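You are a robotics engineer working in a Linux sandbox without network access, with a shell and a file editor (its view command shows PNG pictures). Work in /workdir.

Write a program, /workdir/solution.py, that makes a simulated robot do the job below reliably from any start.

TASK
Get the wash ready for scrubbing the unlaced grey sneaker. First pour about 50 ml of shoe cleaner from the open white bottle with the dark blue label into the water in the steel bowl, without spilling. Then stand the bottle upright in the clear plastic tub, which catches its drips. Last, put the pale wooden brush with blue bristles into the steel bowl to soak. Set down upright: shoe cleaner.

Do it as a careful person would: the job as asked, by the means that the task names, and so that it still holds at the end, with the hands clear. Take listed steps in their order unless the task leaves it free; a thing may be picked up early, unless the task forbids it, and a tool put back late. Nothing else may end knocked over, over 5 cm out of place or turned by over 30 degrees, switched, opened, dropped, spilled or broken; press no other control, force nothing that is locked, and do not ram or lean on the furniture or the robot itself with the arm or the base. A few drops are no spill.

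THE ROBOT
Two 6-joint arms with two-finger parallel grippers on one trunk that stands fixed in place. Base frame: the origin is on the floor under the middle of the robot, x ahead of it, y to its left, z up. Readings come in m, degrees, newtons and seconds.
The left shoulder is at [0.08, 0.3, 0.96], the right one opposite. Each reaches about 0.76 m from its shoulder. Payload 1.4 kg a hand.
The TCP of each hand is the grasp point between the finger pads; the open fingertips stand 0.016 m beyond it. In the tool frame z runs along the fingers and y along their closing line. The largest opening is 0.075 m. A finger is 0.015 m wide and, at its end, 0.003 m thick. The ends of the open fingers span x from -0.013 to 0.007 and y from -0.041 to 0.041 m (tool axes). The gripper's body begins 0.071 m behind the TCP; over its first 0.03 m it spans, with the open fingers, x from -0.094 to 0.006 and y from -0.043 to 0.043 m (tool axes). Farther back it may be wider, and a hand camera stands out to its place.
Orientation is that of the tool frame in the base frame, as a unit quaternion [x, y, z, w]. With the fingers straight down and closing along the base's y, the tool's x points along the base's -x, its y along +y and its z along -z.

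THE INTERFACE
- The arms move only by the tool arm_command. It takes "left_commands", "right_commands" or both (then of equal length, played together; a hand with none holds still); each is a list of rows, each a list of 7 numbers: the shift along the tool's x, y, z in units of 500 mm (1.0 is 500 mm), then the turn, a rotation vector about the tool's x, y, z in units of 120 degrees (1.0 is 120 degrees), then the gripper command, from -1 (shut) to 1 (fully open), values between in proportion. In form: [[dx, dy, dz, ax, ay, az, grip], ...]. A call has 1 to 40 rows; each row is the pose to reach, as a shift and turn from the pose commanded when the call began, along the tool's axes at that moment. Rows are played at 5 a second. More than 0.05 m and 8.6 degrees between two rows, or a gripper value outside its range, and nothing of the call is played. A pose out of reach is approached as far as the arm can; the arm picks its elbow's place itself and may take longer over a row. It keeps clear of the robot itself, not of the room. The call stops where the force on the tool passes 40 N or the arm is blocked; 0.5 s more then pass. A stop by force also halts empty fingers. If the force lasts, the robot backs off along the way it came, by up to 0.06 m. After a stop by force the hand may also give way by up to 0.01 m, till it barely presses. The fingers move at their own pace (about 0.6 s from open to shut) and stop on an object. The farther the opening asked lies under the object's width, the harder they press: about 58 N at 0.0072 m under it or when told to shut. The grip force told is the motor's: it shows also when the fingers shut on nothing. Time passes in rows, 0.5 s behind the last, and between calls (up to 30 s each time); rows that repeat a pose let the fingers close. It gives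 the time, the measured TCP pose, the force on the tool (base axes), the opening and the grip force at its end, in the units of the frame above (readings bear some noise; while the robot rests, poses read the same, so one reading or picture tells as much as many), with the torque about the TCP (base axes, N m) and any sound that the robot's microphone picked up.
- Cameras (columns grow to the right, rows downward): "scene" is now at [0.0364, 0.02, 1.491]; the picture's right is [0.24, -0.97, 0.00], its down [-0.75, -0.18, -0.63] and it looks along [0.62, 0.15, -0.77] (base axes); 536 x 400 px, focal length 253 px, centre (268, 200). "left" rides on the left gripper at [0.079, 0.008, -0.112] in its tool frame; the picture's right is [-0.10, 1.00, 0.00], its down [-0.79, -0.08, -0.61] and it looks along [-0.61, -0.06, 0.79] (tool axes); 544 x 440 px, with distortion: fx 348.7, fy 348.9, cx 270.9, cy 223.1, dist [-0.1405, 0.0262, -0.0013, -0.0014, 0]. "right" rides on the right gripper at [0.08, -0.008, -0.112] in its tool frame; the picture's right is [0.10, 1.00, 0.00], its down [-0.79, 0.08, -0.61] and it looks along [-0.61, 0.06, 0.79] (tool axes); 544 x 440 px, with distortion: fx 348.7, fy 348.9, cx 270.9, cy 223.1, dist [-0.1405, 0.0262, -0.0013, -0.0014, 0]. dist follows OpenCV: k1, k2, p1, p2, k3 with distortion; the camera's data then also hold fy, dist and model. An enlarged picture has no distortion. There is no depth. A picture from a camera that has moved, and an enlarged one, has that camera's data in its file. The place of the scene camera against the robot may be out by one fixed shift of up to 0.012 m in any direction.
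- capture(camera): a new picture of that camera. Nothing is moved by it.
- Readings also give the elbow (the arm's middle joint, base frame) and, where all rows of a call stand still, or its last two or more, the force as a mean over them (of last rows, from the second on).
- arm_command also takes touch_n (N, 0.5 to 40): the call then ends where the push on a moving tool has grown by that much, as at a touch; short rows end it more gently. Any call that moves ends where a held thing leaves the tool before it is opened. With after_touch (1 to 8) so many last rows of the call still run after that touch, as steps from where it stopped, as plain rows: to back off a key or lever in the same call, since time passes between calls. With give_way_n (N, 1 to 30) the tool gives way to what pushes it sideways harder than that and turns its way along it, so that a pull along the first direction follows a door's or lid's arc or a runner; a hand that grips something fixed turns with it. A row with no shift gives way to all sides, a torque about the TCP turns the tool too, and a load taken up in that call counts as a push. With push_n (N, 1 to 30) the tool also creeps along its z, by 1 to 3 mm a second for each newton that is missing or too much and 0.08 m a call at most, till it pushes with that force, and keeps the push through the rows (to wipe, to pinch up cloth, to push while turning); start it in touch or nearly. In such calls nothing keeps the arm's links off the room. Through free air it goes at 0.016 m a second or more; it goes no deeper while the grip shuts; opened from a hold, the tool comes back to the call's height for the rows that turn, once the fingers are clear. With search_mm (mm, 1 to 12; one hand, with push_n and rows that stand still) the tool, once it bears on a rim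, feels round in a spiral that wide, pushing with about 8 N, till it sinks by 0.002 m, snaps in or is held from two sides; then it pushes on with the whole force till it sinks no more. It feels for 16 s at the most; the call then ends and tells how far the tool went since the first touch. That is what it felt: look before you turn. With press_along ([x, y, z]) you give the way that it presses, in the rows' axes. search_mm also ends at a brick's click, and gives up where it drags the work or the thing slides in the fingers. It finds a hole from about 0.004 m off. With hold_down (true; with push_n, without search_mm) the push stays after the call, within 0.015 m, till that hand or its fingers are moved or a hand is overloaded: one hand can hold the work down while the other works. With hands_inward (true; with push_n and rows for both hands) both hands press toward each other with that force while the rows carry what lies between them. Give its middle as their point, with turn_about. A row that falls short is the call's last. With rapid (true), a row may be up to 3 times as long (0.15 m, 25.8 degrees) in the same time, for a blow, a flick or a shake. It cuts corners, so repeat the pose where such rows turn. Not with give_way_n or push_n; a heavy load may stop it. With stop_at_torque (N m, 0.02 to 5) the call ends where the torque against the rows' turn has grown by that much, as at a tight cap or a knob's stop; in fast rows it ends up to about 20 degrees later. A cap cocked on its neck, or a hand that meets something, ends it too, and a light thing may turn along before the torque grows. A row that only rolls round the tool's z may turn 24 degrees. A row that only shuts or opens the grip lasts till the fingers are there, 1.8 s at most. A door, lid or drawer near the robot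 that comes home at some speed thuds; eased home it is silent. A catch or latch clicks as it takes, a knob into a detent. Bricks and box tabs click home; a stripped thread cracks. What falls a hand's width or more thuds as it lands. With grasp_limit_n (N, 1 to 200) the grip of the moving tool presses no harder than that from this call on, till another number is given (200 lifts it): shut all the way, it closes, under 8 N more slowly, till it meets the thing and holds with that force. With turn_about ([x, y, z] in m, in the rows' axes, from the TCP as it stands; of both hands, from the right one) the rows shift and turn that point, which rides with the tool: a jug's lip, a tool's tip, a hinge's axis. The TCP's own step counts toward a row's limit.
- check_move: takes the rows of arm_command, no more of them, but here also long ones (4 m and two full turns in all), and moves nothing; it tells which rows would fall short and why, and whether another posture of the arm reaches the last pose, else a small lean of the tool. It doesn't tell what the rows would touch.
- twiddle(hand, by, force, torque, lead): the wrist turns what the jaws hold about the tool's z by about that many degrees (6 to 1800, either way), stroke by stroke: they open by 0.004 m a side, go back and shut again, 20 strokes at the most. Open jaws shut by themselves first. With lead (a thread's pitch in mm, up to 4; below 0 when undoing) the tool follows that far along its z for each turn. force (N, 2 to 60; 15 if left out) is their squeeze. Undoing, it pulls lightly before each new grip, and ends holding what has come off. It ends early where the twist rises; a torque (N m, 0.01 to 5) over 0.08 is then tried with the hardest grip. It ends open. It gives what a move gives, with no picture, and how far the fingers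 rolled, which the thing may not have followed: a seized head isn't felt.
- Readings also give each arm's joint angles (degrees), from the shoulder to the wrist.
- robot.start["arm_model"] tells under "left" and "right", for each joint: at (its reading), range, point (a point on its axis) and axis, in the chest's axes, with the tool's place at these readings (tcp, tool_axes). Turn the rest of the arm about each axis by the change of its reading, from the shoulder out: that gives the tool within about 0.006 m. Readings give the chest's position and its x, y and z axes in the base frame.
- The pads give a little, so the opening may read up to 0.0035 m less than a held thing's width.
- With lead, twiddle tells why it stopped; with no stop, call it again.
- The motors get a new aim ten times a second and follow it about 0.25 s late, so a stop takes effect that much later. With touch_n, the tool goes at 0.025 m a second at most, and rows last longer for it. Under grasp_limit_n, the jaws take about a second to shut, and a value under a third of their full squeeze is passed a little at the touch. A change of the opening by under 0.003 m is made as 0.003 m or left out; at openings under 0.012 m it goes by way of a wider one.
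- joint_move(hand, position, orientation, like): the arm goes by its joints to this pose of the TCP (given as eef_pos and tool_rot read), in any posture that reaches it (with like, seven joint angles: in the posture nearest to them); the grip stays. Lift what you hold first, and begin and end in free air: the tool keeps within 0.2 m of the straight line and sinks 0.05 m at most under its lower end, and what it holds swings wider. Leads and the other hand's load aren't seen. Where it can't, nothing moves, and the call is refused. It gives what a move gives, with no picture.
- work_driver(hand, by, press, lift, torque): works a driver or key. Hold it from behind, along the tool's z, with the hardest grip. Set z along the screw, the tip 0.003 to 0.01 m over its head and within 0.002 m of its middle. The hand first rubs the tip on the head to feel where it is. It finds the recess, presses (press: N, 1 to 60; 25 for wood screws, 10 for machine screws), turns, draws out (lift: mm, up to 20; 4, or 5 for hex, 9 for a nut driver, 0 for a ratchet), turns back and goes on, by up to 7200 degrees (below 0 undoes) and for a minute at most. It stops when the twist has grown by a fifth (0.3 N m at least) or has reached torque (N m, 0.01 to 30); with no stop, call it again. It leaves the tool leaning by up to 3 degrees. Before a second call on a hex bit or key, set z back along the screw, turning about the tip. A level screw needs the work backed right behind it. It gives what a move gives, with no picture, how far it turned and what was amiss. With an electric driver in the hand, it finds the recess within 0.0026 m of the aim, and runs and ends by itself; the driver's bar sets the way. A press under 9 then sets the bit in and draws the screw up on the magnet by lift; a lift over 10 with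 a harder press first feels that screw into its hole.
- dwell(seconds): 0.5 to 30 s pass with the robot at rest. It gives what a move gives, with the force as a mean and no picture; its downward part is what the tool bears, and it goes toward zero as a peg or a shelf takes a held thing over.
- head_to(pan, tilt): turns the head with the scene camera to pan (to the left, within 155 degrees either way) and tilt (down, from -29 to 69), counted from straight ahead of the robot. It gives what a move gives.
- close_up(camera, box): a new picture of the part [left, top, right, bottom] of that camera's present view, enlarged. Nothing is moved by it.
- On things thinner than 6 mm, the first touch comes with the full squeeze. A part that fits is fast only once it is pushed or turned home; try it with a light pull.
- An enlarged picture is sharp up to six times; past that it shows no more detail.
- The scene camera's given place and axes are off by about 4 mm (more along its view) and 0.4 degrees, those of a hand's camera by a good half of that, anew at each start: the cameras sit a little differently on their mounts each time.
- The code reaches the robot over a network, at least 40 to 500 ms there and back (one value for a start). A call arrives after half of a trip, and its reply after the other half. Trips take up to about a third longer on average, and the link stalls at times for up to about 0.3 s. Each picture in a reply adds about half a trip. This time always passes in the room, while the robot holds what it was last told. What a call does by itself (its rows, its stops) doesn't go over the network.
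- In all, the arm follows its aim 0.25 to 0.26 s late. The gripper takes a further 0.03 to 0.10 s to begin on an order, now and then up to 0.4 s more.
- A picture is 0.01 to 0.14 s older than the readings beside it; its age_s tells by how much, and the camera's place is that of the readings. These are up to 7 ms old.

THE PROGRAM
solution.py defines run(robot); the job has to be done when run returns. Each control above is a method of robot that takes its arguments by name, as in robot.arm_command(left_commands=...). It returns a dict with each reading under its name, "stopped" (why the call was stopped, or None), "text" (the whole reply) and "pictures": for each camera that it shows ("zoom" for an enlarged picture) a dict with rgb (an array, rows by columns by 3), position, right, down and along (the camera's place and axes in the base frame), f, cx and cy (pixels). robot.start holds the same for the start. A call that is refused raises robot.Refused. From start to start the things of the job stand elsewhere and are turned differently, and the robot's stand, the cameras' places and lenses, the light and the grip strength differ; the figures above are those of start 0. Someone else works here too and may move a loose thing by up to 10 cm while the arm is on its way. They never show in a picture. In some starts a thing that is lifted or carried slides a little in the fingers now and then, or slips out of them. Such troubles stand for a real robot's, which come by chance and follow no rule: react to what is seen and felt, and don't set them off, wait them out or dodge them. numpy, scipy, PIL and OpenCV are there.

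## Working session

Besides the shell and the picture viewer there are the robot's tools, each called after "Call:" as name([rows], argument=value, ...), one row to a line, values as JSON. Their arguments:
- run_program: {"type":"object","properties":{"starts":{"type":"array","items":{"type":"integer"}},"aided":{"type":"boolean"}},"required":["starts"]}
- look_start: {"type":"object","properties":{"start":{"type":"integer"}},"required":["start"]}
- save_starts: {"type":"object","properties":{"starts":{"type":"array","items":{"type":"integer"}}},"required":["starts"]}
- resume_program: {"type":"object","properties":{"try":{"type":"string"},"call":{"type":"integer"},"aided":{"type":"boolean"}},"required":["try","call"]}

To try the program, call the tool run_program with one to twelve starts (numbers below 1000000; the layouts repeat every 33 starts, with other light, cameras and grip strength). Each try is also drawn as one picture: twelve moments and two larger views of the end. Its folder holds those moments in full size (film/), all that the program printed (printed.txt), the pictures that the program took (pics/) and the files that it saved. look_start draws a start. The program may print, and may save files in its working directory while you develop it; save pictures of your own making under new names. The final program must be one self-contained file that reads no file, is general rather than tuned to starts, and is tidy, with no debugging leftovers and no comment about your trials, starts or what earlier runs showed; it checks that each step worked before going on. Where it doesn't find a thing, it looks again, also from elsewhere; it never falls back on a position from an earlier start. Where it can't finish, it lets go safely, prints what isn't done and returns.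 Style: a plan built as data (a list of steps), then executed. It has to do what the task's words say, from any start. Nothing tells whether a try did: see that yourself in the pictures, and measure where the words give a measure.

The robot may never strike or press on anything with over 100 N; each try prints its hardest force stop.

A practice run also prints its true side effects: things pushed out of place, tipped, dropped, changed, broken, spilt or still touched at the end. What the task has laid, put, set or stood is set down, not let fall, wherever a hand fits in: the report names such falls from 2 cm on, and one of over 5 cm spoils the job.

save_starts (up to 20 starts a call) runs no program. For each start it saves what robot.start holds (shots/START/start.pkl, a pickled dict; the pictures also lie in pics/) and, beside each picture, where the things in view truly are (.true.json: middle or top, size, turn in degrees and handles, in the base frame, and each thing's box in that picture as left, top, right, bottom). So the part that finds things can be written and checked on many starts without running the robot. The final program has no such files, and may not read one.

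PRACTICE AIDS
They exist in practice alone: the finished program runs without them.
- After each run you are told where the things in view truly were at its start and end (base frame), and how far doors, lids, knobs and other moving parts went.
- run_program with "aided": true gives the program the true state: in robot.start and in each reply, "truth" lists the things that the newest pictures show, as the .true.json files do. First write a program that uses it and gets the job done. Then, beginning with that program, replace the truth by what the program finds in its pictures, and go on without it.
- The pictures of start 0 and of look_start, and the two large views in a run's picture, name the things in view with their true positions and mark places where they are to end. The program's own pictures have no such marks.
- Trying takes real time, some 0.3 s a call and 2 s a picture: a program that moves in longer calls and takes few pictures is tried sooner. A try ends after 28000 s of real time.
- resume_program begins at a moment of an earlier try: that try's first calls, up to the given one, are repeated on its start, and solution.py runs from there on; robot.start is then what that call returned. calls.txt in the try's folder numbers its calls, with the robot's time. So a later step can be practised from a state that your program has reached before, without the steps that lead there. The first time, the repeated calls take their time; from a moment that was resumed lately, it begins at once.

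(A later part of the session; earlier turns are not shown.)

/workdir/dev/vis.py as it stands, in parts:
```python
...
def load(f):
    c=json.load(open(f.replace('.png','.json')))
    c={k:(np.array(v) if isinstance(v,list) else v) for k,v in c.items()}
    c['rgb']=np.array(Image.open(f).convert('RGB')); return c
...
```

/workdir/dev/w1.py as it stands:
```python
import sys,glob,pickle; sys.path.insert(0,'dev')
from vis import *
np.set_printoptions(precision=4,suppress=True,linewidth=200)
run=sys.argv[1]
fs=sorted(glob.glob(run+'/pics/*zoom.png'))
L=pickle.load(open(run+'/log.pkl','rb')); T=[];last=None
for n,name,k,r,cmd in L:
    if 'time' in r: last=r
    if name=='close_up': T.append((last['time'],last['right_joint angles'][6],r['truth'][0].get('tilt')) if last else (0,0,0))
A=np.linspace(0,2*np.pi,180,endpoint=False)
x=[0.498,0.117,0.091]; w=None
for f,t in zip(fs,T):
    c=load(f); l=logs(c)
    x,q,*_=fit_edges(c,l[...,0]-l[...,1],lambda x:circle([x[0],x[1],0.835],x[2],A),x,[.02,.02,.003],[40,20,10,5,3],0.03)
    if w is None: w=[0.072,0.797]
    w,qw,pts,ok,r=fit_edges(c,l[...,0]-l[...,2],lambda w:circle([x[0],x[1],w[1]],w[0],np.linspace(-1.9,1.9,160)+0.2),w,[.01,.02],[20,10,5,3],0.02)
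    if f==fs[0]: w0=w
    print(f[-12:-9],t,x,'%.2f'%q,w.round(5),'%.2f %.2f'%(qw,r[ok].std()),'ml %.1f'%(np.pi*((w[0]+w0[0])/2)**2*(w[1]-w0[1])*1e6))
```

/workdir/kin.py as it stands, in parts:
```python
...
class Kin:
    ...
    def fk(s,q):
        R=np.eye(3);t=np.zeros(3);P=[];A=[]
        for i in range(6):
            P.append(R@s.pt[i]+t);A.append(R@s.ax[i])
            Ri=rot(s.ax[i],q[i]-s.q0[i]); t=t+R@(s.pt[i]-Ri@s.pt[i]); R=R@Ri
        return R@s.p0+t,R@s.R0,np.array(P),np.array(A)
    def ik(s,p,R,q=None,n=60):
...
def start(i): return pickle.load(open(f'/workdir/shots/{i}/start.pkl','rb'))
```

```bash
cd /workdir; f=$(ls -d runs/* | tail -1); python3 dev/w1.py $f | cut -c1-22,52-
```

```text
055 (57.9, -82.5, 80) 0.0748 0.7898] 0.88 0.42 ml 0.0
057 (62.0, -81.0, 78) 0.0748 0.7897] 0.86 0.42 ml -1.0
060 (65.0, -81.0, 78) 0.0748 0.7898] 0.86 0.45 ml -0.1
062 (69.0, -82.6, 80) 0.0748 0.7897] 0.83 0.40 ml -0.9
065 (71.9, -82.6, 80) 0.0748 0.7897] 0.84 0.42 ml -1.0
067 (75.8, -84.3, 81) 0.0747 0.7898] 0.88 0.45 ml 1.1
070 (78.8, -84.3, 81) 0.0748 0.7897] 0.86 0.43 ml -0.9
072 (82.8, -85.8, 82) 0.0748 0.7899] 0.83 0.39 ml 1.3
075 (85.7, -85.8, 82) 0.0748 0.7899] 0.85 0.43 ml 2.7
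077 (89.6, -87.2, 84) 0.0753 0.7913] 0.88 0.35 ml 26.1
080 (92.6, -87.2, 84) 0.075  0.7902] 0.81 0.40 ml 7.3
082 (96.7, -88.9, 85) 0.0756 0.7917] 0.87 0.34 ml 34.2
085 (99.5, -88.9, 85) 0.0752 0.7906] 0.88 0.43 ml 13.9
087 (103.6, -90.4, 86)[0.0759 0.7923] 0.89 0.37 ml 44.6
090 (106.6, -90.4, 86)[0.0756 0.7912] 0.86 0.43 ml 24.9
092 (110.6, -92.0, 88)[0.0763 0.793 ] 0.92 0.32 ml 57.3
095 (113.5, -92.0, 88)[0.0759 0.792 ] 0.81 0.47 ml 40.3
097 (117.6, -93.6, 89)[0.0768 0.7937] 0.84 0.33 ml 71.5
100 (120.6, -93.6, 89)[0.0764 0.7927] 0.81 0.44 ml 53.2
102 (124.7, -95.0, 91)[0.0772 0.7949] 0.88 0.33 ml 92.5
105 (127.7, -95.0, 91)[0.0769 0.7937] 0.78 0.42 ml 71.8
107 (131.8, -96.9, 93)[0.0778 0.7959] 0.90 0.39 ml 112.0
110 (134.8, -96.9, 93)[0.0775 0.7948] 0.76 0.47 ml 91.5
112 (138.8, -98.4, 94)[0.0782 0.7968] 0.87 0.37 ml 128.7
114 (141.9, -98.4, 94)[0.0779 0.7956] 0.82 0.46 ml 107.1
```

```bash
cd /workdir; python3 - <<'EOF'
import pickle,numpy as np
from kin import *
np.set_printoptions(precision=2,suppress=True,linewidth=200)
k=Kin(start(20),'right')
for run,N in (('004_start20',99),('005_start20',50),('006_start20',29),('008_start20',99)):
    L=pickle.load(open(f'runs/{run}/log.pkl','rb')); X=[];Y=[]
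    for n,name,kw,r,cmd in L[:N]:
        if name not in('arm_command','dwell') or r['stopped']: continue
        q=np.radians(np.array(r['right_joint angles'])[J])
        qc,e=k.ik(*cmd['right'],q); p,R,P,A=k.fk(q)
        Jm=np.vstack([np.cross(A,p-P).T,A.T]); tau=Jm.T@np.r_[r['right_force'],r['right_wrist_torque']]
        X.append(tau);Y.append(np.degrees(q-qc))
    X=np.array(X);Y=np.array(Y)
    print(run,len(X))
    for j in range(6):
        a=np.polyfit(X[:,j],Y[:,j],1); print('  J',j,'deg/Nm,off',a,'kp %.0f'%(57.3/a[0]),'res %.2f'%np.std(Y[:,j]-np.polyval(a,X[:,j])),'tau range',X[:,j].min().round(2),X[:,j].max().round(2))
EOF
```

```text
004_start20 20
  J 0 deg/Nm,off [ 0.14 -0.08] kp 406 res 0.14 tau range -1.05 0.63
  J 1 deg/Nm,off [ 0.51 -0.25] kp 112 res 0.52 tau range -2.03 2.91
  J 2 deg/Nm,off [0.27 0.1 ] kp 211 res 0.34 tau range -2.23 2.0
  J 3 deg/Nm,off [-0.32 -0.02] kp -181 res 0.58 tau range -1.72 0.98
  J 4 deg/Nm,off [ 0.57 -0.15] kp 101 res 0.17 tau range -0.23 0.28
  J 5 deg/Nm,off [2.54 0.13] kp 23 res 0.16 tau range -0.07 0.12
005_start20 28
  J 0 deg/Nm,off [ 0.  -0.1] kp 14568 res 0.12 tau range -0.83 0.81
  J 1 deg/Nm,off [0.66 0.05] kp 86 res 0.61 tau range -1.38 3.53
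  J 2 deg/Nm,off [0.22 0.43] kp 265 res 0.26 tau range -1.07 2.9
  J 3 deg/Nm,off [-1.88  2.36] kp -30 res 1.70 tau range -0.88 1.3
  J 4 deg/Nm,off [ 0.49 -0.06] kp 118 res 0.22 tau range -0.22 0.42
  J 5 deg/Nm,off [6.35 0.23] kp 9 res 0.41 tau range -0.15 0.17
006_start20 29
  J 0 deg/Nm,off [0.02 0.12] kp 3164 res 0.14 tau range -0.52 0.91
  J 1 deg/Nm,off [0.45 0.34] kp 127 res 0.67 tau range -0.31 3.99
  J 2 deg/Nm,off [0.4  0.29] kp 142 res 0.26 tau range -1.41 3.26
  J 3 deg/Nm,off [-0.69  3.29] kp -83 res 0.78 tau range -0.97 1.9
  J 4 deg/Nm,off [0.27 0.18] kp 213 res 0.30 tau range -0.33 0.44
  J 5 deg/Nm,off [3.73 0.2 ] kp 15 res 0.65 tau range -0.15 0.33
008_start20 26
  J 0 deg/Nm,off [-0.02 -0.07] kp -2557 res 0.06 tau range -0.5 0.6
  J 1 deg/Nm,off [0.02 0.56] kp 2829 res 0.07 tau range -0.41 1.67
  J 2 deg/Nm,off [-0.    0.66] kp -13337 res 0.05 tau range 0.12 1.15
  J 3 deg/Nm,off [-0.94  3.13] kp -61 res 0.45 tau range 0.01 0.6
  J 4 deg/Nm,off [-0.05 -0.04] kp -1066 res 0.08 tau range -0.19 0.18
  J 5 deg/Nm,off [3.9  0.19] kp 15 res 0.32 tau range -0.01 0.16
```

```bash
cd /workdir; mkdir -p src; cat > src/a_geom.py <<'EOF'
import time

import cv2
import numpy as np
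from scipy.spatial.transform import Rotation

UP = np.array([0.0, 0.0, 1.0])


class Trouble(Exception):
    """A step could not be carried out."""


# ---------------------------------------------------------------- geometry

def turn(vector):
    """Rotation matrix of a rotation vector (radians)."""
    return cv2.Rodrigues(np.asarray(vector, float))[0]


def turn_between(start, end):
    """Rotation vector, in base axes, that takes one orientation to another."""
    return Rotation.from_matrix(end @ start.T).as_rotvec()


def unit(vector):
    return vector / np.maximum(np.linalg.norm(vector, axis=-1, keepdims=True), 1e-12)


def heading(degrees):
    """Level unit vector(s) at an azimuth."""
    angle = np.radians(degrees)
    return np.stack([np.cos(angle), np.sin(angle), 0.0 * angle], -1)


def azimuth(vector):
    return np.degrees(np.arctan2(vector[1], vector[0]))


def at_height(point, z):
    return np.array([point[0], point[1], z])


def apart(one, other):
    """Level distance between two points."""
    return float(np.hypot(one[0] - other[0], one[1] - other[1]))


def tool_axes(towards, pitch, lean=0.0):
    """Fingers pointing to an azimuth and pitched down, then leant about that azimuth."""
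    across = heading(towards + 90.0)
    along = heading(towards) * np.cos(np.radians(pitch)) - UP * np.sin(np.radians(pitch))
    return turn(np.radians(lean) * heading(towards)) @ np.c_[np.cross(across, along), across, along]


def eased(count):
    """Fractions of a way, starting and ending gently."""
    return (1.0 - np.cos(np.pi * np.arange(1, count + 1) / count)) / 2.0
EOF
cat > src/c_arm.py <<'EOF'


# ---------------------------------------------------------------- the arms

JOINTS = [0, 1, 3, 4, 5, 6]
ROLL_AXIS = np.array([-0.044, 0.0, 0.0])
MOTOR_GIVE = 1.0 / np.array([80.0, 80.0, 80.0, 10.0, 10.0, 10.0])    # rad per N m
LINK_GIVE = np.array([0.0, 0.0, 0.0, 0.0, 0.0, 0.0])                 # rad per N m
FRICTION = np.radians([0.2, 0.8, 0.55, 0.7, 0.15, 0.15])             # half dead band
STRAIGHTEST_ELBOW = np.radians(24.0)


class Link:
    """The robot's controls, with the newest readings kept."""

    def __init__(self, robot):
        self.robot = robot
        self.readings = robot.start

    def call(self, control, **arguments):
        reply = getattr(self.robot, control)(**arguments)
        if "time" in reply:
            self.readings = reply
        return reply


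class Arm:
    """One soft arm.

    Three sets of joint angles are told apart: those commanded, those the motors read
    (behind the command by friction and load), and those of the links (off the readings by
    flex and by offsets that the cameras measure). Poses given and returned are the links'.
    """

    def __init__(self, link, side):
        self.link, self.side = link, side
        start = link.robot.start
        model, chest = start["arm_model"][side], np.array(start["chest position"])
        self.home = np.radians(model["at"])[JOINTS]
        self.limits = np.radians(model["range"])[JOINTS] + np.radians([3.0, -3.0])
        self.limits[2, 0] = STRAIGHTEST_ELBOW
        self.pivots = np.array(model["point"])[JOINTS] + chest
        self.axes = unit(np.array(model["axis"])[JOINTS])
        self.home_tcp = np.array(model["tcp"]) + chest
        self.home_rot = Rotation.from_matrix(np.array(model["tool_axes"]).T).as_matrix()
        self.base = self.pivots[0]
        self.command = self.home.copy()
        self.grip = 1.0
        self.offsets = np.zeros(6)
        self.burden = None
        self.lag = np.r_[0.0, FRICTION, np.zeros(6)]
        self.lag_doubt = np.diag(np.r_[0.0, 0.25 * FRICTION, 0.5 * FRICTION] ** 2)

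    # readings

    def read(self, name):
        return self.link.readings[f"{self.side}_{name}"]

    @property
    def motors(self):
        return np.radians(self.read("joint angles"))[JOINTS]

    @property
    def joints(self):
        return self.motors + self.offsets + self.flex(self.motors)

    @property
    def pose(self):
        return self.chain(self.joints)[:2]

    # kinematics

    def chain(self, joints):
        """TCP, tool axes, joint points and joint axes at these angles."""
        rot, shift = np.eye(3), np.zeros(3)
        pivots, axes = np.empty((6, 3)), np.empty((6, 3))
        for i in range(6):
            pivots[i], axes[i] = rot @ self.pivots[i] + shift, rot @ self.axes[i]
            rot = rot @ turn(self.axes[i] * (joints[i] - self.home[i]))
            shift = pivots[i] - rot @ self.pivots[i]
        return rot @ self.home_tcp + shift, rot @ self.home_rot, pivots, axes

    def solve(self, tcp, rot, joints):
        """Link angles for a pose, near the given ones; None if out of reach."""
        for _ in range(30):
            now, now_rot, pivots, axes = self.chain(joints)
            miss = np.r_[tcp - now, 0.3 * cv2.Rodrigues(rot @ now_rot.T)[0].ravel()]
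            if np.abs(miss).max() < 1e-4:
                return joints
            jacobian = np.vstack([np.cross(axes, now - pivots).T, 0.3 * axes.T])
            step = jacobian.T @ np.linalg.solve(jacobian @ jacobian.T + 1e-6 * np.eye(6), miss)
            joints = np.clip(joints + step * min(1.0, 0.5 / np.abs(step).max()), *self.limits.T)
        return None

    def bearing(self, point):
        """Azimuth of a point from this arm's base."""
        return azimuth(point - self.base)

    def torques(self, joints):
        """Gravity's torque on each joint: of the arm itself, and of one newton of burden."""
        tcp, rot, pivots, axes = self.chain(joints)

        def lever(point):
            return (np.cross(point - pivots, -UP) * axes).sum(1)

        weights = [(14.0, (pivots[1] + pivots[2]) / 2, 2), (10.0, (pivots[2] + pivots[3]) / 2, 3),
                   (5.0, pivots[4], 4), (4.0, pivots[5], 5),
                   (7.0, tcp + rot @ (ROLL_AXIS + [0.0, 0.0, -0.09]), 6)]
        own = sum(weight * lever(point) * (np.arange(6) < borne) for weight, point, borne in weights)
        return own, np.zeros(6) if self.burden is None else lever(tcp + rot @ self.burden)

    def flex(self, joints):
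        own, burden = self.torques(joints)
        return LINK_GIVE * (own + self.lag[0] * burden)

    # the motors' lag: state = burden in N, friction of each joint, bias of each joint

    def carry(self, centre, weight=0.0):
        """Take up (centre of mass in tool axes) or give up (None) a burden."""
        self.burden, self.lag[0] = centre, weight
        self.lag_doubt[0, :] = self.lag_doubt[:, 0] = 0.0
        self.lag_doubt[0, 0] = (0.3 * weight) ** 2

    def lag_terms(self, motors, ways):
        return np.c_[MOTOR_GIVE * self.torques(motors)[1], -np.diag(ways), np.eye(6)]

    def learn_lag(self, terms, seen):
        """Kalman update of the lag state from the joints that have just moved."""
        moved = np.diag(terms[:, 1:7]) != 0
        terms, seen = terms[moved], seen[moved]
        self.lag_doubt[7:, 7:] += np.diag((0.15 * FRICTION) ** 2)
        noise = np.diag((0.12 * FRICTION[moved] + 0.001) ** 2)
        gain = self.lag_doubt @ terms.T @ np.linalg.inv(terms @ self.lag_doubt @ terms.T + noise)
        self.lag += gain @ (seen - terms @ self.lag)
        self.lag_doubt -= gain @ terms @ self.lag_doubt

    # moving

    def send(self, commands, **options):
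        """Play commanded joint angles as rows; returns why they stopped, or None."""
        steps, last = [], self.command
        for command in commands:
            (a, rot_a), (b, rot_b) = self.chain(last)[:2], self.chain(command)[:2]
            parts = 1 + int(max(np.linalg.norm(b - a) / 0.046, np.linalg.norm(turn_between(rot_a, rot_b)) / 0.14))
            steps += [last + (command - last) * (k + 1) / parts for k in range(parts)]
            last = command
        for chunk in np.array_split(np.array(steps), (len(steps) + 39) // 40):
            origin, frame = self.chain(self.command)[:2]
            rows = []
            for command in chunk:
                tcp, rot = self.chain(command)[:2]
                rows.append([*map(float, frame.T @ (tcp - origin) / 0.5),
                             *map(float, frame.T @ turn_between(frame, rot) / np.radians(120.0)), self.grip])
            stopped = self.link.call("arm_command", **{f"{self.side}_commands": rows}, **options)["stopped"]
            self.command = chunk[-1]
            if stopped:
                sag = MOTOR_GIVE * self.torques(self.motors)[1] * self.lag[0]
                self.command = self.motors - np.sign(sag) * np.maximum(np.abs(sag) - FRICTION, 0.0)
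                self.lag[7:] = 0.0
                self.lag_doubt[7:, 7:] += np.diag(FRICTION ** 2)
                return stopped
        return None

    def follow(self, path, free=True):
        """Go through link angles, leading each motor by its expected lag.

        The last row drops the lead for friction, so that the joints rest without strain.
        Only a move through free air teaches anything about the lag.
        """
        commands, ways, turning = [], np.zeros(6), self.motors
        for joints in path:
            motors = joints - self.offsets - self.flex(joints)
            going = np.abs(motors - turning) > 0.001
            ways = np.where(going, np.sign(motors - turning), ways)
            turning = np.where(going, motors, turning)
            terms = self.lag_terms(motors, ways)
            commands.append(motors - terms @ self.lag)
        rest = motors - self.lag_terms(motors, np.zeros(6)) @ self.lag
        stopped = self.send(commands + [commands[-1]] * 2 + [rest])
        if free and not stopped:
            self.learn_lag(terms, self.motors - commands[-1])
        return stopped

    def line(self, tcp, rot, joints=None, speed=0.12):
        """Link angles along a straight line to a pose; None if a part is out of reach."""
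        joints = self.joints if joints is None else joints
        begin, begin_rot = self.chain(joints)[:2]
        spin = turn_between(begin_rot, rot)
        seconds = max(np.linalg.norm(tcp - begin) / speed, np.linalg.norm(spin) / (4.0 * speed))
        path = []
        for part in eased(int(seconds * 5 * 1.3) + 2):
            joints = self.solve(begin + (tcp - begin) * part, turn(spin * part) @ begin_rot, joints)
            if joints is None:
                return None
            path.append(joints)
        return path

    def set_grip(self, grip, **options):
        self.grip = float(grip)
        return self.send([self.command] * 5, **options)
EOF
cat > dev/log.py <<'EOF'

import pickle
np.set_printoptions(precision=4,suppress=True,linewidth=200)
LOG=[]
_call=Link.call
def _logged(self,control,**k):
    r=_call(self,control,**k)
    if 'truth' in r: self.truth={t['name']:t for t in r['truth']}
    LOG.append((len(LOG)+1,control,{a:b for a,b in k.items() if 'commands' not in a},{a:b for a,b in r.items() if a!='text'},{a:b for a,b in self.readings.items() if a not in('pictures','text','truth')}))
    if r['stopped']: print('STOP',len(LOG),r['stopped'])
    return r
Link.call=_logged
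def save_log(robot): pickle.dump((robot.start,LOG),open('log.pkl','wb'))
EOF
cat > dev/e6.py <<'EOF'
def run(robot):
    link=Link(robot); R=Arm(link,'right'); L=Arm(link,'left')
    def zoom(p,size):
        c=scene; d=np.array(p)-c['position']; z=d@c['along']; u=c['cx']+c['f']*(d@c['right'])/z; v=c['cy']+c['f']*(d@c['down'])/z
        hh=c['f']*size/z/2; w=hh*1.34
        return link.call('close_up',camera='scene',box=[float(u-w),float(v-hh),float(u+w),float(v+hh)])
    def go(a,p,r,tag=''):
        path=a.line(np.array(p,float),r)
        if path is None: print('no reach',tag); return False
        a.follow(path); print(len(LOG),a.side,tag,'err mm',((a.pose[0]-p)*1e3).round(1),'q err',np.degrees(a.joints-path[-1]).round(2),'f',np.degrees(a.lag[1:7]).round(2),'b',np.degrees(a.lag[7:]).round(2)); return True
    try:
        link.call('head_to',pan=3,tilt=50)
        go(L,[0.30,0.42,0.97],tool_axes(25,88)); go(R,[0.32,-0.40,0.97],tool_axes(-20,88))
        scene=link.call('capture',camera='scene')['pictures']['scene']
        T={k:np.array(link.truth[n]['centre']) for k,n in dict(bottle='shoe cleaner bottle',bowl='steel bowl',tub='plastic tub',brush='wooden block brush').items()}
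        zoom([0.57,-0.02,0.8],0.66)
        for k in T: zoom(T[k],0.22 if k!='brush' else 0.17)
        B=T['bottle']
        for a,z in((R,0.96),(L,1.0)):
            az=a.bearing(B); r=apart(B,a.base)
            if r>0.80: continue
            go(a,a.base*[1,1,0]+0.45*heading(az)+[0,0,1.02],tool_axes(az,55))
            for back,pitch,dz,daz in((0.17,35,0,0),(0.11,24,-0.02,6),(0.07,15,-0.01,-3)):
                if go(a,at_height(B,z+dz)-back*heading(az+daz),tool_axes(az+daz,pitch),f'look {back}'): link.call('capture',camera=a.side)
            go(a,a.base*[1,1,0]+0.45*heading(az)+[0,0,1.04],tool_axes(az,55))
            if a is R:
                C=T['brush']; az=a.bearing(C); r=apart(C,a.base); pitch=np.interp(r,[0.42,0.62],[85,48])
                for h,daz in((0.16,0),(0.11,25)):
                    rot=turn(np.radians(daz)*UP)@tool_axes(az,pitch)
                    if go(a,C+[0,0,0.03]-h*rot[:,2],rot,'brush'): link.call('capture',camera=a.side)
                go(R,[0.32,-0.40,0.99],tool_axes(-20,85))
    finally: save_log(robot)
EOF
cat src/a_geom.py src/c_arm.py dev/log.py dev/e6.py > solution.py
```

```text
(no output)
```

Call:
run_program(starts=[0,2,5], aided=true)

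```text
start 0: the program ran to its end; ended at 57 s after 30 calls; force stops 0; side effects: none; picture: runs/009_start0/film.png
truly, at the start (base frame, m): shoe cleaner bottle middle [0.728, 0.037, 0.844], turned -22.0 degrees; steel bowl middle [0.573, 0.153, 0.793], turned 46.0 degrees; plastic tub middle [0.709, -0.17, 0.77], turned 20.0 degrees; wooden block brush middle [0.549, -0.031, 0.772], turned 154.0 degrees; shoelace middle [0.501, 0.479, 0.752]; unlaced sneaker middle [0.684, 0.35, 0.814], turned 157.0 degrees
truly, at the end (base frame, m): shoe cleaner bottle middle [0.728, 0.037, 0.844], turned -22.0 degrees; steel bowl middle [0.573, 0.153, 0.793], turned 46.0 degrees; plastic tub middle [0.709, -0.17, 0.77], turned 20.0 degrees; wooden block brush middle [0.549, -0.031, 0.772], turned 154.0 degrees; unlaced sneaker middle [0.684, 0.35, 0.814], turned 157.0 degrees; shoelace middle [0.501, 0.479, 0.752]
2 left  err mm [-1.2 -0.2  1.1] q err [ 0.11 -0.36  0.13  0.11  0.35  0.11] f [0.21 0.74 0.57 0.68 0.11 0.16] b [ 0.06 -0.26  0.1   0.08  0.16  0.05]
3 right  err mm [ 0.1 -0.3  0.3] q err [ 0.08 -0.04 -0.04 -0.01  0.23 -0.02] f [0.21 0.79 0.54 0.7  0.17 0.15] b [ 0.04 -0.03 -0.03 -0.01  0.11 -0.01]
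10 right  err mm [ 1.1 -0.2 -1.2] q err [-0.18  0.19  0.04 -0.22 -0.2   0.2 ] f [0.25 0.73 0.55 0.63 0.21 0.16] b [-0.03  0.06 -0.01 -0.12  0.03  0.06]
11 right look 0.17 err mm [-1.8  0.5  1.1] q err [ 0.12 -0.18 -0.19  0.67  0.    0.1 ] f [0.23 0.75 0.54 0.72 0.21 0.17] b [ 0.   -0.02 -0.09  0.18  0.03  0.09]
13 right look 0.11 err mm [0.1 0.1 0.3] q err [ 0.01 -0.08  0.36 -0.63  0.01  0.05] f [0.23 0.76 0.55 0.68 0.21 0.17] b [ 0.01 -0.06  0.08 -0.12  0.04  0.1 ]
15 right look 0.07 err mm [ 0.8 -0.2  1.9] q err [-0.13 -0.06 -0.03 -0.24 -0.4  -0.3 ] f [0.25 0.76 0.55 0.67 0.24 0.22] b [-0.03 -0.09  0.06 -0.23 -0.06  0.  ]
17 right  err mm [-1.2 -1.4 -0.2] q err [ 0.02  0.01 -0.13  0.53  0.2  -0.29] f [0.25 0.76 0.55 0.56 0.26 0.2 ] b [-0.03 -0.08 -0.    0.03 -0.01 -0.07]
18 right brush err mm [-0.9 -1.7 -1. ] q err [-0.13 -0.1   0.27  0.1  -0.    0.11] f [0.26 0.77 0.45 0.57 0.26 0.19] b [-0.07 -0.13  0.13  0.08 -0.01 -0.04]
20 right brush err mm [-1.8  1.1 -1.9] q err [ 0.2   0.23 -0.06  0.26  0.09  0.24] f [0.28 0.76 0.44 0.54 0.26 0.21] b [-0.01 -0.02  0.11  0.2   0.01  0.02]
22 right  err mm [ 0.4  0.6 -1.9] q err [ 0.11  0.22  0.21 -0.22 -0.02  0.11] f [0.28 0.76 0.46 0.55 0.27 0.2 ] b [0.02 0.09 0.2  0.1  0.   0.05]
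23 left  err mm [ 2.8 -0.1 -1.6] q err [-0.17  0.67 -0.55 -0.03 -0.1   0.1 ] f [0.25 0.5  0.53 0.67 0.12 0.17] b [-0.01  0.08 -0.18  0.06  0.13  0.08]
24 left look 0.17 err mm [-2.9 -0.8 -1.2] q err [ 0.23 -0.26  0.39  0.26  0.11 -0.1 ] f [0.22 0.54 0.4  0.71 0.11 0.16] b [ 0.07 -0.03  0.01  0.18  0.16  0.05]
26 left look 0.11 err mm [-0.2  0.6  1.8] q err [-0.14 -0.37  0.53 -0.64 -0.37 -0.13] f [0.23 0.56 0.48 0.67 0.13 0.19] b [ 0.03 -0.21  0.23 -0.12  0.06  0.01]
28 left look 0.07 err mm [0.4 0.9 1.8] q err [-0.05 -0.13 -0.08  0.05  0.18  0.12] f [0.22 0.57 0.48 0.67 0.16 0.19] b [ 0.01 -0.28  0.2  -0.09  0.12  0.04]
30 left  err mm [ 0.2 -0.6 -4.3] q err [-0.07  0.39  0.28 -0.18 -0.4  -0.2 ] f [0.23 0.65 0.49 0.71 0.18 0.22] b [-0.01 -0.07  0.32 -0.19  0.03 -0.02]

start 2: the program ran to its end; ended at 50 s after 30 calls; force stops 0; side effects: none; picture: runs/009_start2/film.png
truly, at the start (base frame, m): shoe cleaner bottle middle [0.665, 0.08, 0.844], turned 119.0 degrees; steel bowl middle [0.515, 0.2, 0.793], turned -120.0 degrees; plastic tub middle [0.658, -0.215, 0.77], turned 67.0 degrees; wooden block brush middle [0.461, -0.027, 0.772], turned 81.0 degrees; shoelace middle [0.501, 0.479, 0.752]; unlaced sneaker middle [0.684, 0.35, 0.814], turned 157.0 degrees
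truly, at the end (base frame, m): shoe cleaner bottle middle [0.665, 0.08, 0.844], turned 119.0 degrees; steel bowl middle [0.515, 0.2, 0.793], turned -120.0 degrees; plastic tub middle [0.658, -0.215, 0.77], turned 67.0 degrees; wooden block brush middle [0.461, -0.027, 0.772], turned 81.0 degrees; unlaced sneaker middle [0.684, 0.35, 0.814], turned 157.0 degrees; shoelace middle [0.501, 0.479, 0.752]
2 left  err mm [-1.7 -1.1  1.7] q err [ 0.19 -0.36  0.03  0.42  0.25  0.08] f [0.22 0.74 0.56 0.63 0.12 0.16] b [ 0.1  -0.26  0.02  0.31  0.12  0.04]
3 right  err mm [ 0.1 -0.1  0.7] q err [ 0.09  0.03 -0.21  0.18  0.13 -0.11] f [0.21 0.81 0.52 0.67 0.16 0.14] b [ 0.05  0.03 -0.15  0.13  0.06 -0.05]
10 right  err mm [ 0.9 -0.2 -2.2] q err [-0.13  0.29  0.04 -0.12 -0.1   0.1 ] f [0.24 0.7  0.52 0.63 0.18 0.14] b [-0.01  0.17 -0.13  0.07  0.02 -0.02]
11 right look 0.17 err mm [-0.9 -0.3 -0.2] q err [ 0.07 -0.2   0.41 -0.3   0.2   0.2 ] f [0.23 0.73 0.38 0.58 0.16 0.15] b [ 0.01  0.08  0.08 -0.06  0.08  0.04]
13 right look 0.11 err mm [-1.5  0.  -0.2] q err [ 0.16 -0.24  0.38 -0.1   0.4   0.23] f [0.25 0.75 0.44 0.58 0.21 0.16] b [ 0.07 -0.04  0.23 -0.11  0.19  0.1 ]
15 right look 0.07 err mm [ 0.5 -0.4  0.5] q err [-0.16 -0.01 -0.18  0.26 -0.48 -0.32] f [0.27 0.75 0.42 0.59 0.25 0.22] b [ 0.02 -0.04  0.16  0.02  0.07 -0.01]
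17 right  err mm [-1.2 -0.5  0.3] q err [ 0.07 -0.38  0.47 -0.18  0.1  -0.1 ] f [0.28 0.67 0.44 0.62 0.26 0.21] b [ 0.04 -0.24  0.37 -0.07  0.09 -0.04]
18 right brush err mm [-0.4  0.1  0.4] q err [-0.05  0.05 -0.17  0.21 -0.21  0.1 ] f [0.28 0.66 0.44 0.6  0.25 0.2 ] b [ 0.02 -0.22  0.29  0.03  0.04 -0.01]
20 right brush err mm [-0.5  0.1 -3.4] q err [ 0.06  0.43  0.03 -0.06  0.08  0.17] f [0.29 0.64 0.43 0.6  0.25 0.21] b [ 0.04 -0.    0.3  -0.    0.06  0.03]
22 right  err mm [1.6 0.7 0.6] q err [ 0.22  0.3  -0.47  0.18 -0.02  0.11] f [0.3  0.63 0.39 0.58 0.25 0.2 ] b [0.1  0.15 0.1  0.09 0.06 0.06]
23 left  err mm [ 2.2 -0.6 -2.5] q err [-0.06  0.47 -0.06 -0.41 -0.09  0.1 ] f [0.24 0.57 0.55 0.49 0.13 0.17] b [ 0.08 -0.02 -0.    0.1   0.09  0.07]
24 left look 0.17 err mm [ 0.3  1.4 -0.2] q err [-0.16  0.1  -0.19  0.29  0.01 -0.1 ] f [0.26 0.59 0.62 0.53 0.13 0.16] b [ 0.03  0.03 -0.1   0.23  0.09  0.05]
26 left look 0.11 err mm [-0.1 -0.3  0.1] q err [-0.1  -0.07  0.21 -0.34 -0.49 -0.25] f [0.26 0.61 0.65 0.5  0.14 0.21] b [-0.   -0.   -0.01  0.07 -0.04 -0.04]
28 left look 0.07 err mm [0.5 0.5 0.7] q err [-0.02 -0.01 -0.03 -0.1   0.2   0.18] f [0.26 0.61 0.65 0.5  0.18 0.22] b [-0.01 -0.01 -0.02  0.02  0.03  0.  ]
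30 left  err mm [-0.8  0.1 -0.6] q err [-0.06 -0.    0.07  0.13 -0.29 -0.2 ] f [0.27 0.61 0.65 0.47 0.2  0.24] b [-0.03 -0.01  0.01  0.08 -0.04 -0.05]

start 5: the program ran to its end; ended at 60 s after 30 calls; force stops 0; side effects: none; picture: runs/009_start5/film.png
truly, at the start (base frame, m): shoe cleaner bottle middle [0.684, 0.082, 0.844], turned 125.0 degrees; steel bowl middle [0.515, 0.197, 0.793], turned -145.0 degrees; plastic tub middle [0.606, -0.148, 0.77], turned 56.0 degrees; wooden block brush middle [0.412, -0.018, 0.772], turned 172.0 degrees; shoelace middle [0.501, 0.479, 0.752]; unlaced sneaker middle [0.684, 0.35, 0.814], turned 157.0 degrees
truly, at the end (base frame, m): shoe cleaner bottle middle [0.684, 0.082, 0.844], turned 125.0 degrees; steel bowl middle [0.515, 0.197, 0.793], turned -145.0 degrees; plastic tub middle [0.606, -0.148, 0.77], turned 56.0 degrees; wooden block brush middle [0.412, -0.018, 0.772], turned 172.0 degrees; unlaced sneaker middle [0.684, 0.35, 0.814], turned 157.0 degrees; shoelace middle [0.501, 0.479, 0.752]
2 left  err mm [-0.2 -0.6  1.9] q err [ 0.16 -0.3  -0.12  0.22  0.15  0.06] f [0.22 0.75 0.53 0.66 0.13 0.16] b [ 0.09 -0.22 -0.09  0.16  0.07  0.03]
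3 right  err mm [-0.1  0.   1.4] q err [-0.02 -0.11 -0.19  0.21 -0.06 -0.13] f [0.2  0.78 0.52 0.67 0.14 0.14] b [-0.01 -0.08 -0.13  0.15 -0.03 -0.06]
10 right  err mm [ 1.3  1.3 -1.9] q err [ 0.03  0.38 -0.08 -0.3   0.01  0.2 ] f [0.19 0.65 0.51 0.56 0.14 0.15] b [ 0.    0.11 -0.17 -0.   -0.03  0.01]
11 right look 0.17 err mm [-1.7 -0.9 -1.7] q err [ 0.03 -0.06  0.14  0.42  0.11  0.1 ] f [0.19 0.65 0.47 0.62 0.14 0.15] b [ 0.    0.09 -0.1   0.18 -0.03  0.03]
13 right look 0.11 err mm [-0.5  0.4  2. ] q err [ 0.12 -0.28  0.27 -0.35  0.31  0.29] f [0.21 0.67 0.51 0.6  0.17 0.16] b [ 0.05 -0.05  0.01  0.02  0.07  0.11]
15 right look 0.07 err mm [ 0.4 -2.1 -0.6] q err [-0.15 -0.12  0.4  -0.32 -0.03 -0.42] f [0.23 0.68 0.54 0.59 0.18 0.24] b [-0.   -0.11  0.18 -0.14  0.06 -0.03]
17 right  err mm [-0.4  0.3 -1.5] q err [ 0.04  0.21 -0.05  0.15 -0.09 -0.1 ] f [0.23 0.72 0.54 0.56 0.17 0.23] b [ 0.01 -0.    0.16 -0.06  0.04 -0.06]
18 right brush err mm [ 0.2 -0.9  0.7] q err [-0.08  0.16 -0.4   0.44  0.1   0.1 ] f [0.24 0.7  0.53 0.51 0.17 0.22] b [-0.02  0.07 -0.03  0.14  0.07 -0.03]
20 right brush err mm [-0.7  0.  -1.1] q err [ 0.08  0.09  0.11 -0.02  0.13  0.27] f [0.24 0.7  0.51 0.51 0.18 0.24] b [0.01 0.12 0.02 0.13 0.1  0.03]
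22 right  err mm [-0.2 -0.2 -1.3] q err [-0.09  0.25  0.05  0.01 -0.02  0.2 ] f [0.24 0.69 0.51 0.51 0.18 0.22] b [-0.02  0.24  0.04  0.14  0.09  0.08]
23 left  err mm [ 1.6  1.3 -2.3] q err [-0.24  0.28  0.12 -0.3  -0.    0.09] f [0.27 0.65 0.54 0.56 0.13 0.16] b [-0.01 -0.08 -0.03  0.01  0.07  0.06]
24 left look 0.17 err mm [ 0.3  0.2 -0.4] q err [-0.04  0.18 -0.25  0.26 -0.   -0.01] f [0.27 0.69 0.62 0.6  0.13 0.16] b [-0.02  0.01 -0.15  0.12  0.07  0.06]
26 left look 0.11 err mm [ 0.5 -0.7 -0. ] q err [-0.03  0.12 -0.   -0.31 -0.26 -0.11] f [0.28 0.67 0.62 0.58 0.15 0.18] b [-0.03  0.06 -0.15 -0.02 -0.02  0.02]
28 left look 0.07 err mm [-0.5 -0.4  0.9] q err [ 0.15 -0.17  0.08  0.04  0.33 -0.04] f [0.3  0.68 0.63 0.58 0.2  0.18] b [ 0.02 -0.02 -0.12 -0.    0.1   0.01]
30 left  err mm [-0.6  0.5 -0.6] q err [-0.04  0.01  0.04  0.14 -0.1  -0.3 ] f [0.3  0.68 0.63 0.55 0.21 0.21] b [ 0.01 -0.01 -0.1   0.07  0.07 -0.07]
```

```bash
cd /workdir; ls runs; cat runs/*start5/printed.txt
```

```text
003_start0
004_start20
005_start20
006_start20
007_start20
008_start20
009_start0
009_start2
009_start5
2 left  err mm [-0.2 -0.6  1.9] q err [ 0.16 -0.3  -0.12  0.22  0.15  0.06] f [0.22 0.75 0.53 0.66 0.13 0.16] b [ 0.09 -0.22 -0.09  0.16  0.07  0.03]
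3 right  err mm [-0.1  0.   1.4] q err [-0.02 -0.11 -0.19  0.21 -0.06 -0.13] f [0.2  0.78 0.52 0.67 0.14 0.14] b [-0.01 -0.08 -0.13  0.15 -0.03 -0.06]
10 right  err mm [ 1.3  1.3 -1.9] q err [ 0.03  0.38 -0.08 -0.3   0.01  0.2 ] f [0.19 0.65 0.51 0.56 0.14 0.15] b [ 0.    0.11 -0.17 -0.   -0.03  0.01]
11 right look 0.17 err mm [-1.7 -0.9 -1.7] q err [ 0.03 -0.06  0.14  0.42  0.11  0.1 ] f [0.19 0.65 0.47 0.62 0.14 0.15] b [ 0.    0.09 -0.1   0.18 -0.03  0.03]
13 right look 0.11 err mm [-0.5  0.4  2. ] q err [ 0.12 -0.28  0.27 -0.35  0.31  0.29] f [0.21 0.67 0.51 0.6  0.17 0.16] b [ 0.05 -0.05  0.01  0.02  0.07  0.11]
15 right look 0.07 err mm [ 0.4 -2.1 -0.6] q err [-0.15 -0.12  0.4  -0.32 -0.03 -0.42] f [0.23 0.68 0.54 0.59 0.18 0.24] b [-0.   -0.11  0.18 -0.14  0.06 -0.03]
17 right  err mm [-0.4  0.3 -1.5] q err [ 0.04  0.21 -0.05  0.15 -0.09 -0.1 ] f [0.23 0.72 0.54 0.56 0.17 0.23] b [ 0.01 -0.    0.16 -0.06  0.04 -0.06]
18 right brush err mm [ 0.2 -0.9  0.7] q err [-0.08  0.16 -0.4   0.44  0.1   0.1 ] f [0.24 0.7  0.53 0.51 0.17 0.22] b [-0.02  0.07 -0.03  0.14  0.07 -0.03]
20 right brush err mm [-0.7  0.  -1.1] q err [ 0.08  0.09  0.11 -0.02  0.13  0.27] f [0.24 0.7  0.51 0.51 0.18 0.24] b [0.01 0.12 0.02 0.13 0.1  0.03]
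22 right  err mm [-0.2 -0.2 -1.3] q err [-0.09  0.25  0.05  0.01 -0.02  0.2 ] f [0.24 0.69 0.51 0.51 0.18 0.22] b [-0.02  0.24  0.04  0.14  0.09  0.08]
23 left  err mm [ 1.6  1.3 -2.3] q err [-0.24  0.28  0.12 -0.3  -0.    0.09] f [0.27 0.65 0.54 0.56 0.13 0.16] b [-0.01 -0.08 -0.03  0.01  0.07  0.06]
24 left look 0.17 err mm [ 0.3  0.2 -0.4] q err [-0.04  0.18 -0.25  0.26 -0.   -0.01] f [0.27 0.69 0.62 0.6  0.13 0.16] b [-0.02  0.01 -0.15  0.12  0.07  0.06]
26 left look 0.11 err mm [ 0.5 -0.7 -0. ] q err [-0.03  0.12 -0.   -0.31 -0.26 -0.11] f [0.28 0.67 0.62 0.58 0.15 0.18] b [-0.03  0.06 -0.15 -0.02 -0.02  0.02]
28 left look 0.07 err mm [-0.5 -0.4  0.9] q err [ 0.15 -0.17  0.08  0.04  0.33 -0.04] f [0.3  0.68 0.63 0.58 0.2  0.18] b [ 0.02 -0.02 -0.12 -0.    0.1   0.01]
30 left  err mm [-0.6  0.5 -0.6] q err [-0.04  0.01  0.04  0.14 -0.1  -0.3 ] f [0.3  0.68 0.63 0.55 0.21 0.21] b [ 0.01 -0.01 -0.1   0.07  0.07 -0.07]
```

```bash
cd /workdir; cat >> dev/log.py <<'EOF'
import builtins
_out=open('notes.txt','w')
def print(*a,**k): builtins.print(*a,**k,file=_out,flush=True)
EOF
cat src/a_geom.py src/c_arm.py dev/log.py dev/e6.py > solution.py
```

```text
(no output)
```

Call:
run_program(starts=[1,3,7,9,12,13,16,18,22,26,27,31], aided=true)

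```text
start 1: the program ran to its end; ended at 26 s after 17 calls; force stops 0; side effects: none; picture: runs/010_start1/film.png
truly, at the start (base frame, m): shoe cleaner bottle middle [0.795, 0.111, 0.844], turned 151.0 degrees; steel bowl middle [0.574, 0.187, 0.793], turned -125.0 degrees; plastic tub middle [0.723, -0.182, 0.77], turned -118.0 degrees; wooden block brush middle [0.514, 0.037, 0.772], turned 138.0 degrees; shoelace middle [0.571, 0.479, 0.752]; unlaced sneaker middle [0.754, 0.35, 0.814], turned 157.0 degrees
truly, at the end (base frame, m): shoe cleaner bottle middle [0.795, 0.111, 0.844], turned 151.0 degrees; steel bowl middle [0.574, 0.187, 0.793], turned -125.0 degrees; plastic tub middle [0.723, -0.182, 0.77], turned -118.0 degrees; wooden block brush middle [0.514, 0.037, 0.772], turned 138.0 degrees; unlaced sneaker middle [0.754, 0.35, 0.814], turned 157.0 degrees; shoelace middle [0.571, 0.479, 0.752]

start 3: the program ran to its end; ended at 59 s after 30 calls; force stops 0; side effects: none; picture: runs/010_start3/film.png
truly, at the start (base frame, m): shoe cleaner bottle middle [0.699, -0.02, 0.844], turned 107.0 degrees; steel bowl middle [0.48, 0.169, 0.793], turned -146.0 degrees; plastic tub middle [0.619, -0.264, 0.77], turned -8.0 degrees; wooden block brush middle [0.363, -0.023, 0.772], turned -155.0 degrees; shoelace middle [0.465, 0.443, 0.752]; unlaced sneaker middle [0.648, 0.314, 0.814], turned 157.0 degrees
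truly, at the end (base frame, m): shoe cleaner bottle middle [0.699, -0.02, 0.844], turned 107.0 degrees; steel bowl middle [0.48, 0.169, 0.793], turned -146.0 degrees; plastic tub middle [0.619, -0.264, 0.77], turned -8.0 degrees; wooden block brush middle [0.363, -0.023, 0.772], turned -155.0 degrees; unlaced sneaker middle [0.648, 0.314, 0.814], turned 157.0 degrees

start 7: the program ran to its end; ended at 42 s after 22 calls; force stops 0; side effects: none; picture: runs/010_start7/film.png
truly, at the start (base frame, m): shoe cleaner bottle middle [0.787, -0.093, 0.844], turned 0.0 degrees; steel bowl middle [0.564, 0.09, 0.793], turned 50.0 degrees; plastic tub middle [0.651, -0.185, 0.77], turned 92.0 degrees; wooden block brush middle [0.44, -0.034, 0.772], turned 86.0 degrees; shoelace middle [0.501, 0.408, 0.752]; unlaced sneaker middle [0.684, 0.279, 0.814], turned 157.0 degrees
truly, at the end (base frame, m): shoe cleaner bottle middle [0.787, -0.093, 0.844], turned 0.0 degrees; steel bowl middle [0.564, 0.09, 0.793], turned 50.0 degrees; plastic tub middle [0.651, -0.185, 0.77], turned 92.0 degrees; wooden block brush middle [0.44, -0.034, 0.772], turned 86.0 degrees; shoelace middle [0.501, 0.408, 0.752]

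start 9: the program ran to its end; ended at 62 s after 30 calls; force stops 0; side effects: none; picture: runs/010_start9/film.png
truly, at the start (base frame, m): shoe cleaner bottle middle [0.677, 0.133, 0.844], turned -168.0 degrees; steel bowl middle [0.453, 0.244, 0.793], turned 48.0 degrees; plastic tub middle [0.643, -0.133, 0.77], turned 170.0 degrees; wooden block brush middle [0.533, 0.007, 0.772], turned -150.0 degrees; shoelace middle [0.465, 0.514, 0.752]; unlaced sneaker middle [0.648, 0.385, 0.814], turned 157.0 degrees; horsehair brush middle [0.826, 0.303, 0.771], turned 1.0 degrees
truly, at the end (base frame, m): shoe cleaner bottle middle [0.677, 0.133, 0.844], turned -168.0 degrees; steel bowl middle [0.453, 0.244, 0.793], turned 48.0 degrees; plastic tub middle [0.643, -0.133, 0.77], turned 170.0 degrees; wooden block brush middle [0.533, 0.007, 0.772], turned -150.0 degrees; unlaced sneaker middle [0.648, 0.385, 0.814], turned 157.0 degrees; shoelace middle [0.465, 0.514, 0.752]; horsehair brush middle [0.826, 0.303, 0.771], turned 1.0 degrees

start 12: the program ran to its end; ended at 42 s after 22 calls; force stops 0; side effects: none; picture: runs/010_start12/film.png
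truly, at the start (base frame, m): shoe cleaner bottle middle [0.805, -0.109, 0.844], turned 140.0 degrees; steel bowl middle [0.524, 0.115, 0.793], turned 62.0 degrees; plastic tub middle [0.73, -0.22, 0.77], turned -49.0 degrees; wooden block brush middle [0.471, -0.144, 0.772], turned 31.0 degrees; shoelace middle [0.501, 0.408, 0.752]; unlaced sneaker middle [0.684, 0.279, 0.814], turned 157.0 degrees
truly, at the end (base frame, m): shoe cleaner bottle middle [0.805, -0.109, 0.844], turned 140.0 degrees; steel bowl middle [0.524, 0.115, 0.793], turned 62.0 degrees; plastic tub middle [0.73, -0.22, 0.77], turned -49.0 degrees; wooden block brush middle [0.471, -0.144, 0.772], turned 31.0 degrees; shoelace middle [0.501, 0.408, 0.752]

start 13: the program ran to its end; ended at 29 s after 17 calls; force stops 0; side effects: none; picture: runs/010_start13/film.png
truly, at the start (base frame, m): shoe cleaner bottle middle [0.734, 0.181, 0.844], turned -177.0 degrees; steel bowl middle [0.476, 0.221, 0.793], turned -52.0 degrees; plastic tub middle [0.678, 0.008, 0.77], turned -80.0 degrees; wooden block brush middle [0.497, -0.118, 0.772], turned -58.0 degrees; shoelace middle [0.465, 0.514, 0.752]; unlaced sneaker middle [0.648, 0.385, 0.814], turned 157.0 degrees; horsehair brush middle [0.826, 0.303, 0.771], turned 1.0 degrees
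truly, at the end (base frame, m): shoe cleaner bottle middle [0.734, 0.181, 0.844], turned -177.0 degrees; steel bowl middle [0.476, 0.221, 0.793], turned -52.0 degrees; plastic tub middle [0.678, 0.008, 0.77], turned -80.0 degrees; wooden block brush middle [0.497, -0.118, 0.772], turned -58.0 degrees; unlaced sneaker middle [0.648, 0.385, 0.814], turned 157.0 degrees; shoelace middle [0.465, 0.514, 0.752]; horsehair brush middle [0.826, 0.303, 0.771], turned 1.0 degrees

start 16: the program ran to its end; ended at 52 s after 30 calls; force stops 0; side effects: none; picture: runs/010_start16/film.png
truly, at the start (base frame, m): shoe cleaner bottle middle [0.65, 0.097, 0.844], turned 126.0 degrees; steel bowl middle [0.474, 0.148, 0.793], turned -45.0 degrees; plastic tub middle [0.524, -0.153, 0.77], turned -118.0 degrees; wooden block brush middle [0.346, -0.004, 0.772], turned 179.0 degrees; shoelace middle [0.43, 0.479, 0.752]; unlaced sneaker middle [0.613, 0.35, 0.814], turned 157.0 degrees; horsehair brush middle [0.791, 0.267, 0.771], turned 1.0 degrees
truly, at the end (base frame, m): shoe cleaner bottle middle [0.65, 0.097, 0.844], turned 126.0 degrees; steel bowl middle [0.474, 0.148, 0.793], turned -45.0 degrees; plastic tub middle [0.524, -0.153, 0.77], turned -118.0 degrees; wooden block brush middle [0.346, -0.004, 0.772], turned 179.0 degrees; unlaced sneaker middle [0.613, 0.35, 0.814], turned 157.0 degrees; horsehair brush middle [0.791, 0.267, 0.771], turned 1.0 degrees; shoelace middle [0.43, 0.479, 0.752]

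start 18: the program ran to its end; ended at 56 s after 30 calls; force stops 0; side effects: none; picture: runs/010_start18/film.png
truly, at the start (base frame, m): shoe cleaner bottle middle [0.645, 0.105, 0.844], turned -5.0 degrees; steel bowl middle [0.509, 0.184, 0.793], turned -45.0 degrees; plastic tub middle [0.694, -0.134, 0.77], turned 153.0 degrees; wooden block brush middle [0.587, 0.033, 0.772], turned -30.0 degrees; shoelace middle [0.465, 0.514, 0.752]; unlaced sneaker middle [0.648, 0.385, 0.814], turned 157.0 degrees; horsehair brush middle [0.826, 0.303, 0.771], turned 1.0 degrees
truly, at the end (base frame, m): shoe cleaner bottle middle [0.645, 0.105, 0.844], turned -5.0 degrees; steel bowl middle [0.509, 0.184, 0.793], turned -45.0 degrees; plastic tub middle [0.694, -0.134, 0.77], turned 153.0 degrees; wooden block brush middle [0.587, 0.033, 0.772], turned -30.0 degrees; unlaced sneaker middle [0.648, 0.385, 0.814], turned 157.0 degrees

start 22: the program ran to its end; ended at 52 s after 30 calls; force stops 0; side effects: none; picture: runs/010_start22/film.png
truly, at the start (base frame, m): shoe cleaner bottle middle [0.627, 0.049, 0.844], turned 26.0 degrees; steel bowl middle [0.488, 0.136, 0.793], turned -50.0 degrees; plastic tub middle [0.716, -0.061, 0.77], turned 44.0 degrees; wooden block brush middle [0.441, -0.104, 0.772], turned -57.0 degrees; shoelace middle [0.43, 0.479, 0.752]; unlaced sneaker middle [0.613, 0.35, 0.814], turned 157.0 degrees; horsehair brush middle [0.791, 0.267, 0.771], turned 1.0 degrees
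truly, at the end (base frame, m): shoe cleaner bottle middle [0.627, 0.049, 0.844], turned 26.0 degrees; steel bowl middle [0.488, 0.136, 0.793], turned -50.0 degrees; plastic tub middle [0.716, -0.061, 0.77], turned 44.0 degrees; wooden block brush middle [0.441, -0.104, 0.772], turned -57.0 degrees; unlaced sneaker middle [0.613, 0.35, 0.814], turned 157.0 degrees

start 26: the program ran to its end; ended at 68 s after 30 calls; force stops 0; side effects: none; picture: runs/010_start26/film.png
truly, at the start (base frame, m): shoe cleaner bottle middle [0.752, 0.037, 0.844], turned -160.0 degrees; steel bowl middle [0.578, 0.21, 0.793], turned -48.0 degrees; plastic tub middle [0.767, -0.234, 0.77], turned 47.0 degrees; wooden block brush middle [0.577, -0.01, 0.772], turned 58.0 degrees; shoelace middle [0.571, 0.479, 0.752]; unlaced sneaker middle [0.754, 0.35, 0.814], turned 157.0 degrees
truly, at the end (base frame, m): shoe cleaner bottle middle [0.752, 0.037, 0.844], turned -160.0 degrees; steel bowl middle [0.578, 0.21, 0.793], turned -48.0 degrees; plastic tub middle [0.767, -0.234, 0.77], turned 47.0 degrees; wooden block brush middle [0.577, -0.01, 0.772], turned 58.0 degrees; unlaced sneaker middle [0.754, 0.35, 0.814], turned 157.0 degrees; shoelace middle [0.571, 0.479, 0.752]

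start 27: the program ran to its end; ended at 58 s after 30 calls; force stops 0; side effects: none; picture: runs/010_start27/film.png
truly, at the start (base frame, m): shoe cleaner bottle middle [0.755, -0.03, 0.844], turned -162.0 degrees; steel bowl middle [0.487, 0.227, 0.793], turned 46.0 degrees; plastic tub middle [0.629, -0.15, 0.77], turned -147.0 degrees; wooden block brush middle [0.576, 0.019, 0.772], turned 123.0 degrees; shoelace middle [0.501, 0.479, 0.752]; unlaced sneaker middle [0.684, 0.35, 0.814], turned 157.0 degrees
truly, at the end (base frame, m): shoe cleaner bottle middle [0.755, -0.03, 0.844], turned -162.0 degrees; steel bowl middle [0.487, 0.227, 0.793], turned 46.0 degrees; plastic tub middle [0.629, -0.15, 0.77], turned -147.0 degrees; wooden block brush middle [0.576, 0.019, 0.772], turned 123.0 degrees; unlaced sneaker middle [0.684, 0.35, 0.814], turned 157.0 degrees

start 31: the program ran to its end; ended at 58 s after 30 calls; force stops 0; side effects: none; picture: runs/010_start31/film.png
truly, at the start (base frame, m): shoe cleaner bottle middle [0.772, 0.024, 0.844], turned 132.0 degrees; steel bowl middle [0.58, 0.113, 0.793], turned -45.0 degrees; plastic tub middle [0.746, -0.221, 0.77], turned 172.0 degrees; wooden block brush middle [0.587, -0.139, 0.772], turned 105.0 degrees; shoelace middle [0.536, 0.443, 0.752]; unlaced sneaker middle [0.719, 0.314, 0.814], turned 157.0 degrees
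truly, at the end (base frame, m): shoe cleaner bottle middle [0.772, 0.024, 0.844], turned 132.0 degrees; steel bowl middle [0.58, 0.113, 0.793], turned -45.0 degrees; plastic tub middle [0.746, -0.221, 0.77], turned 172.0 degrees; wooden block brush middle [0.587, -0.139, 0.772], turned 105.0 degrees; unlaced sneaker middle [0.719, 0.314, 0.814], turned 157.0 degrees; shoelace middle [0.536, 0.443, 0.752]
```

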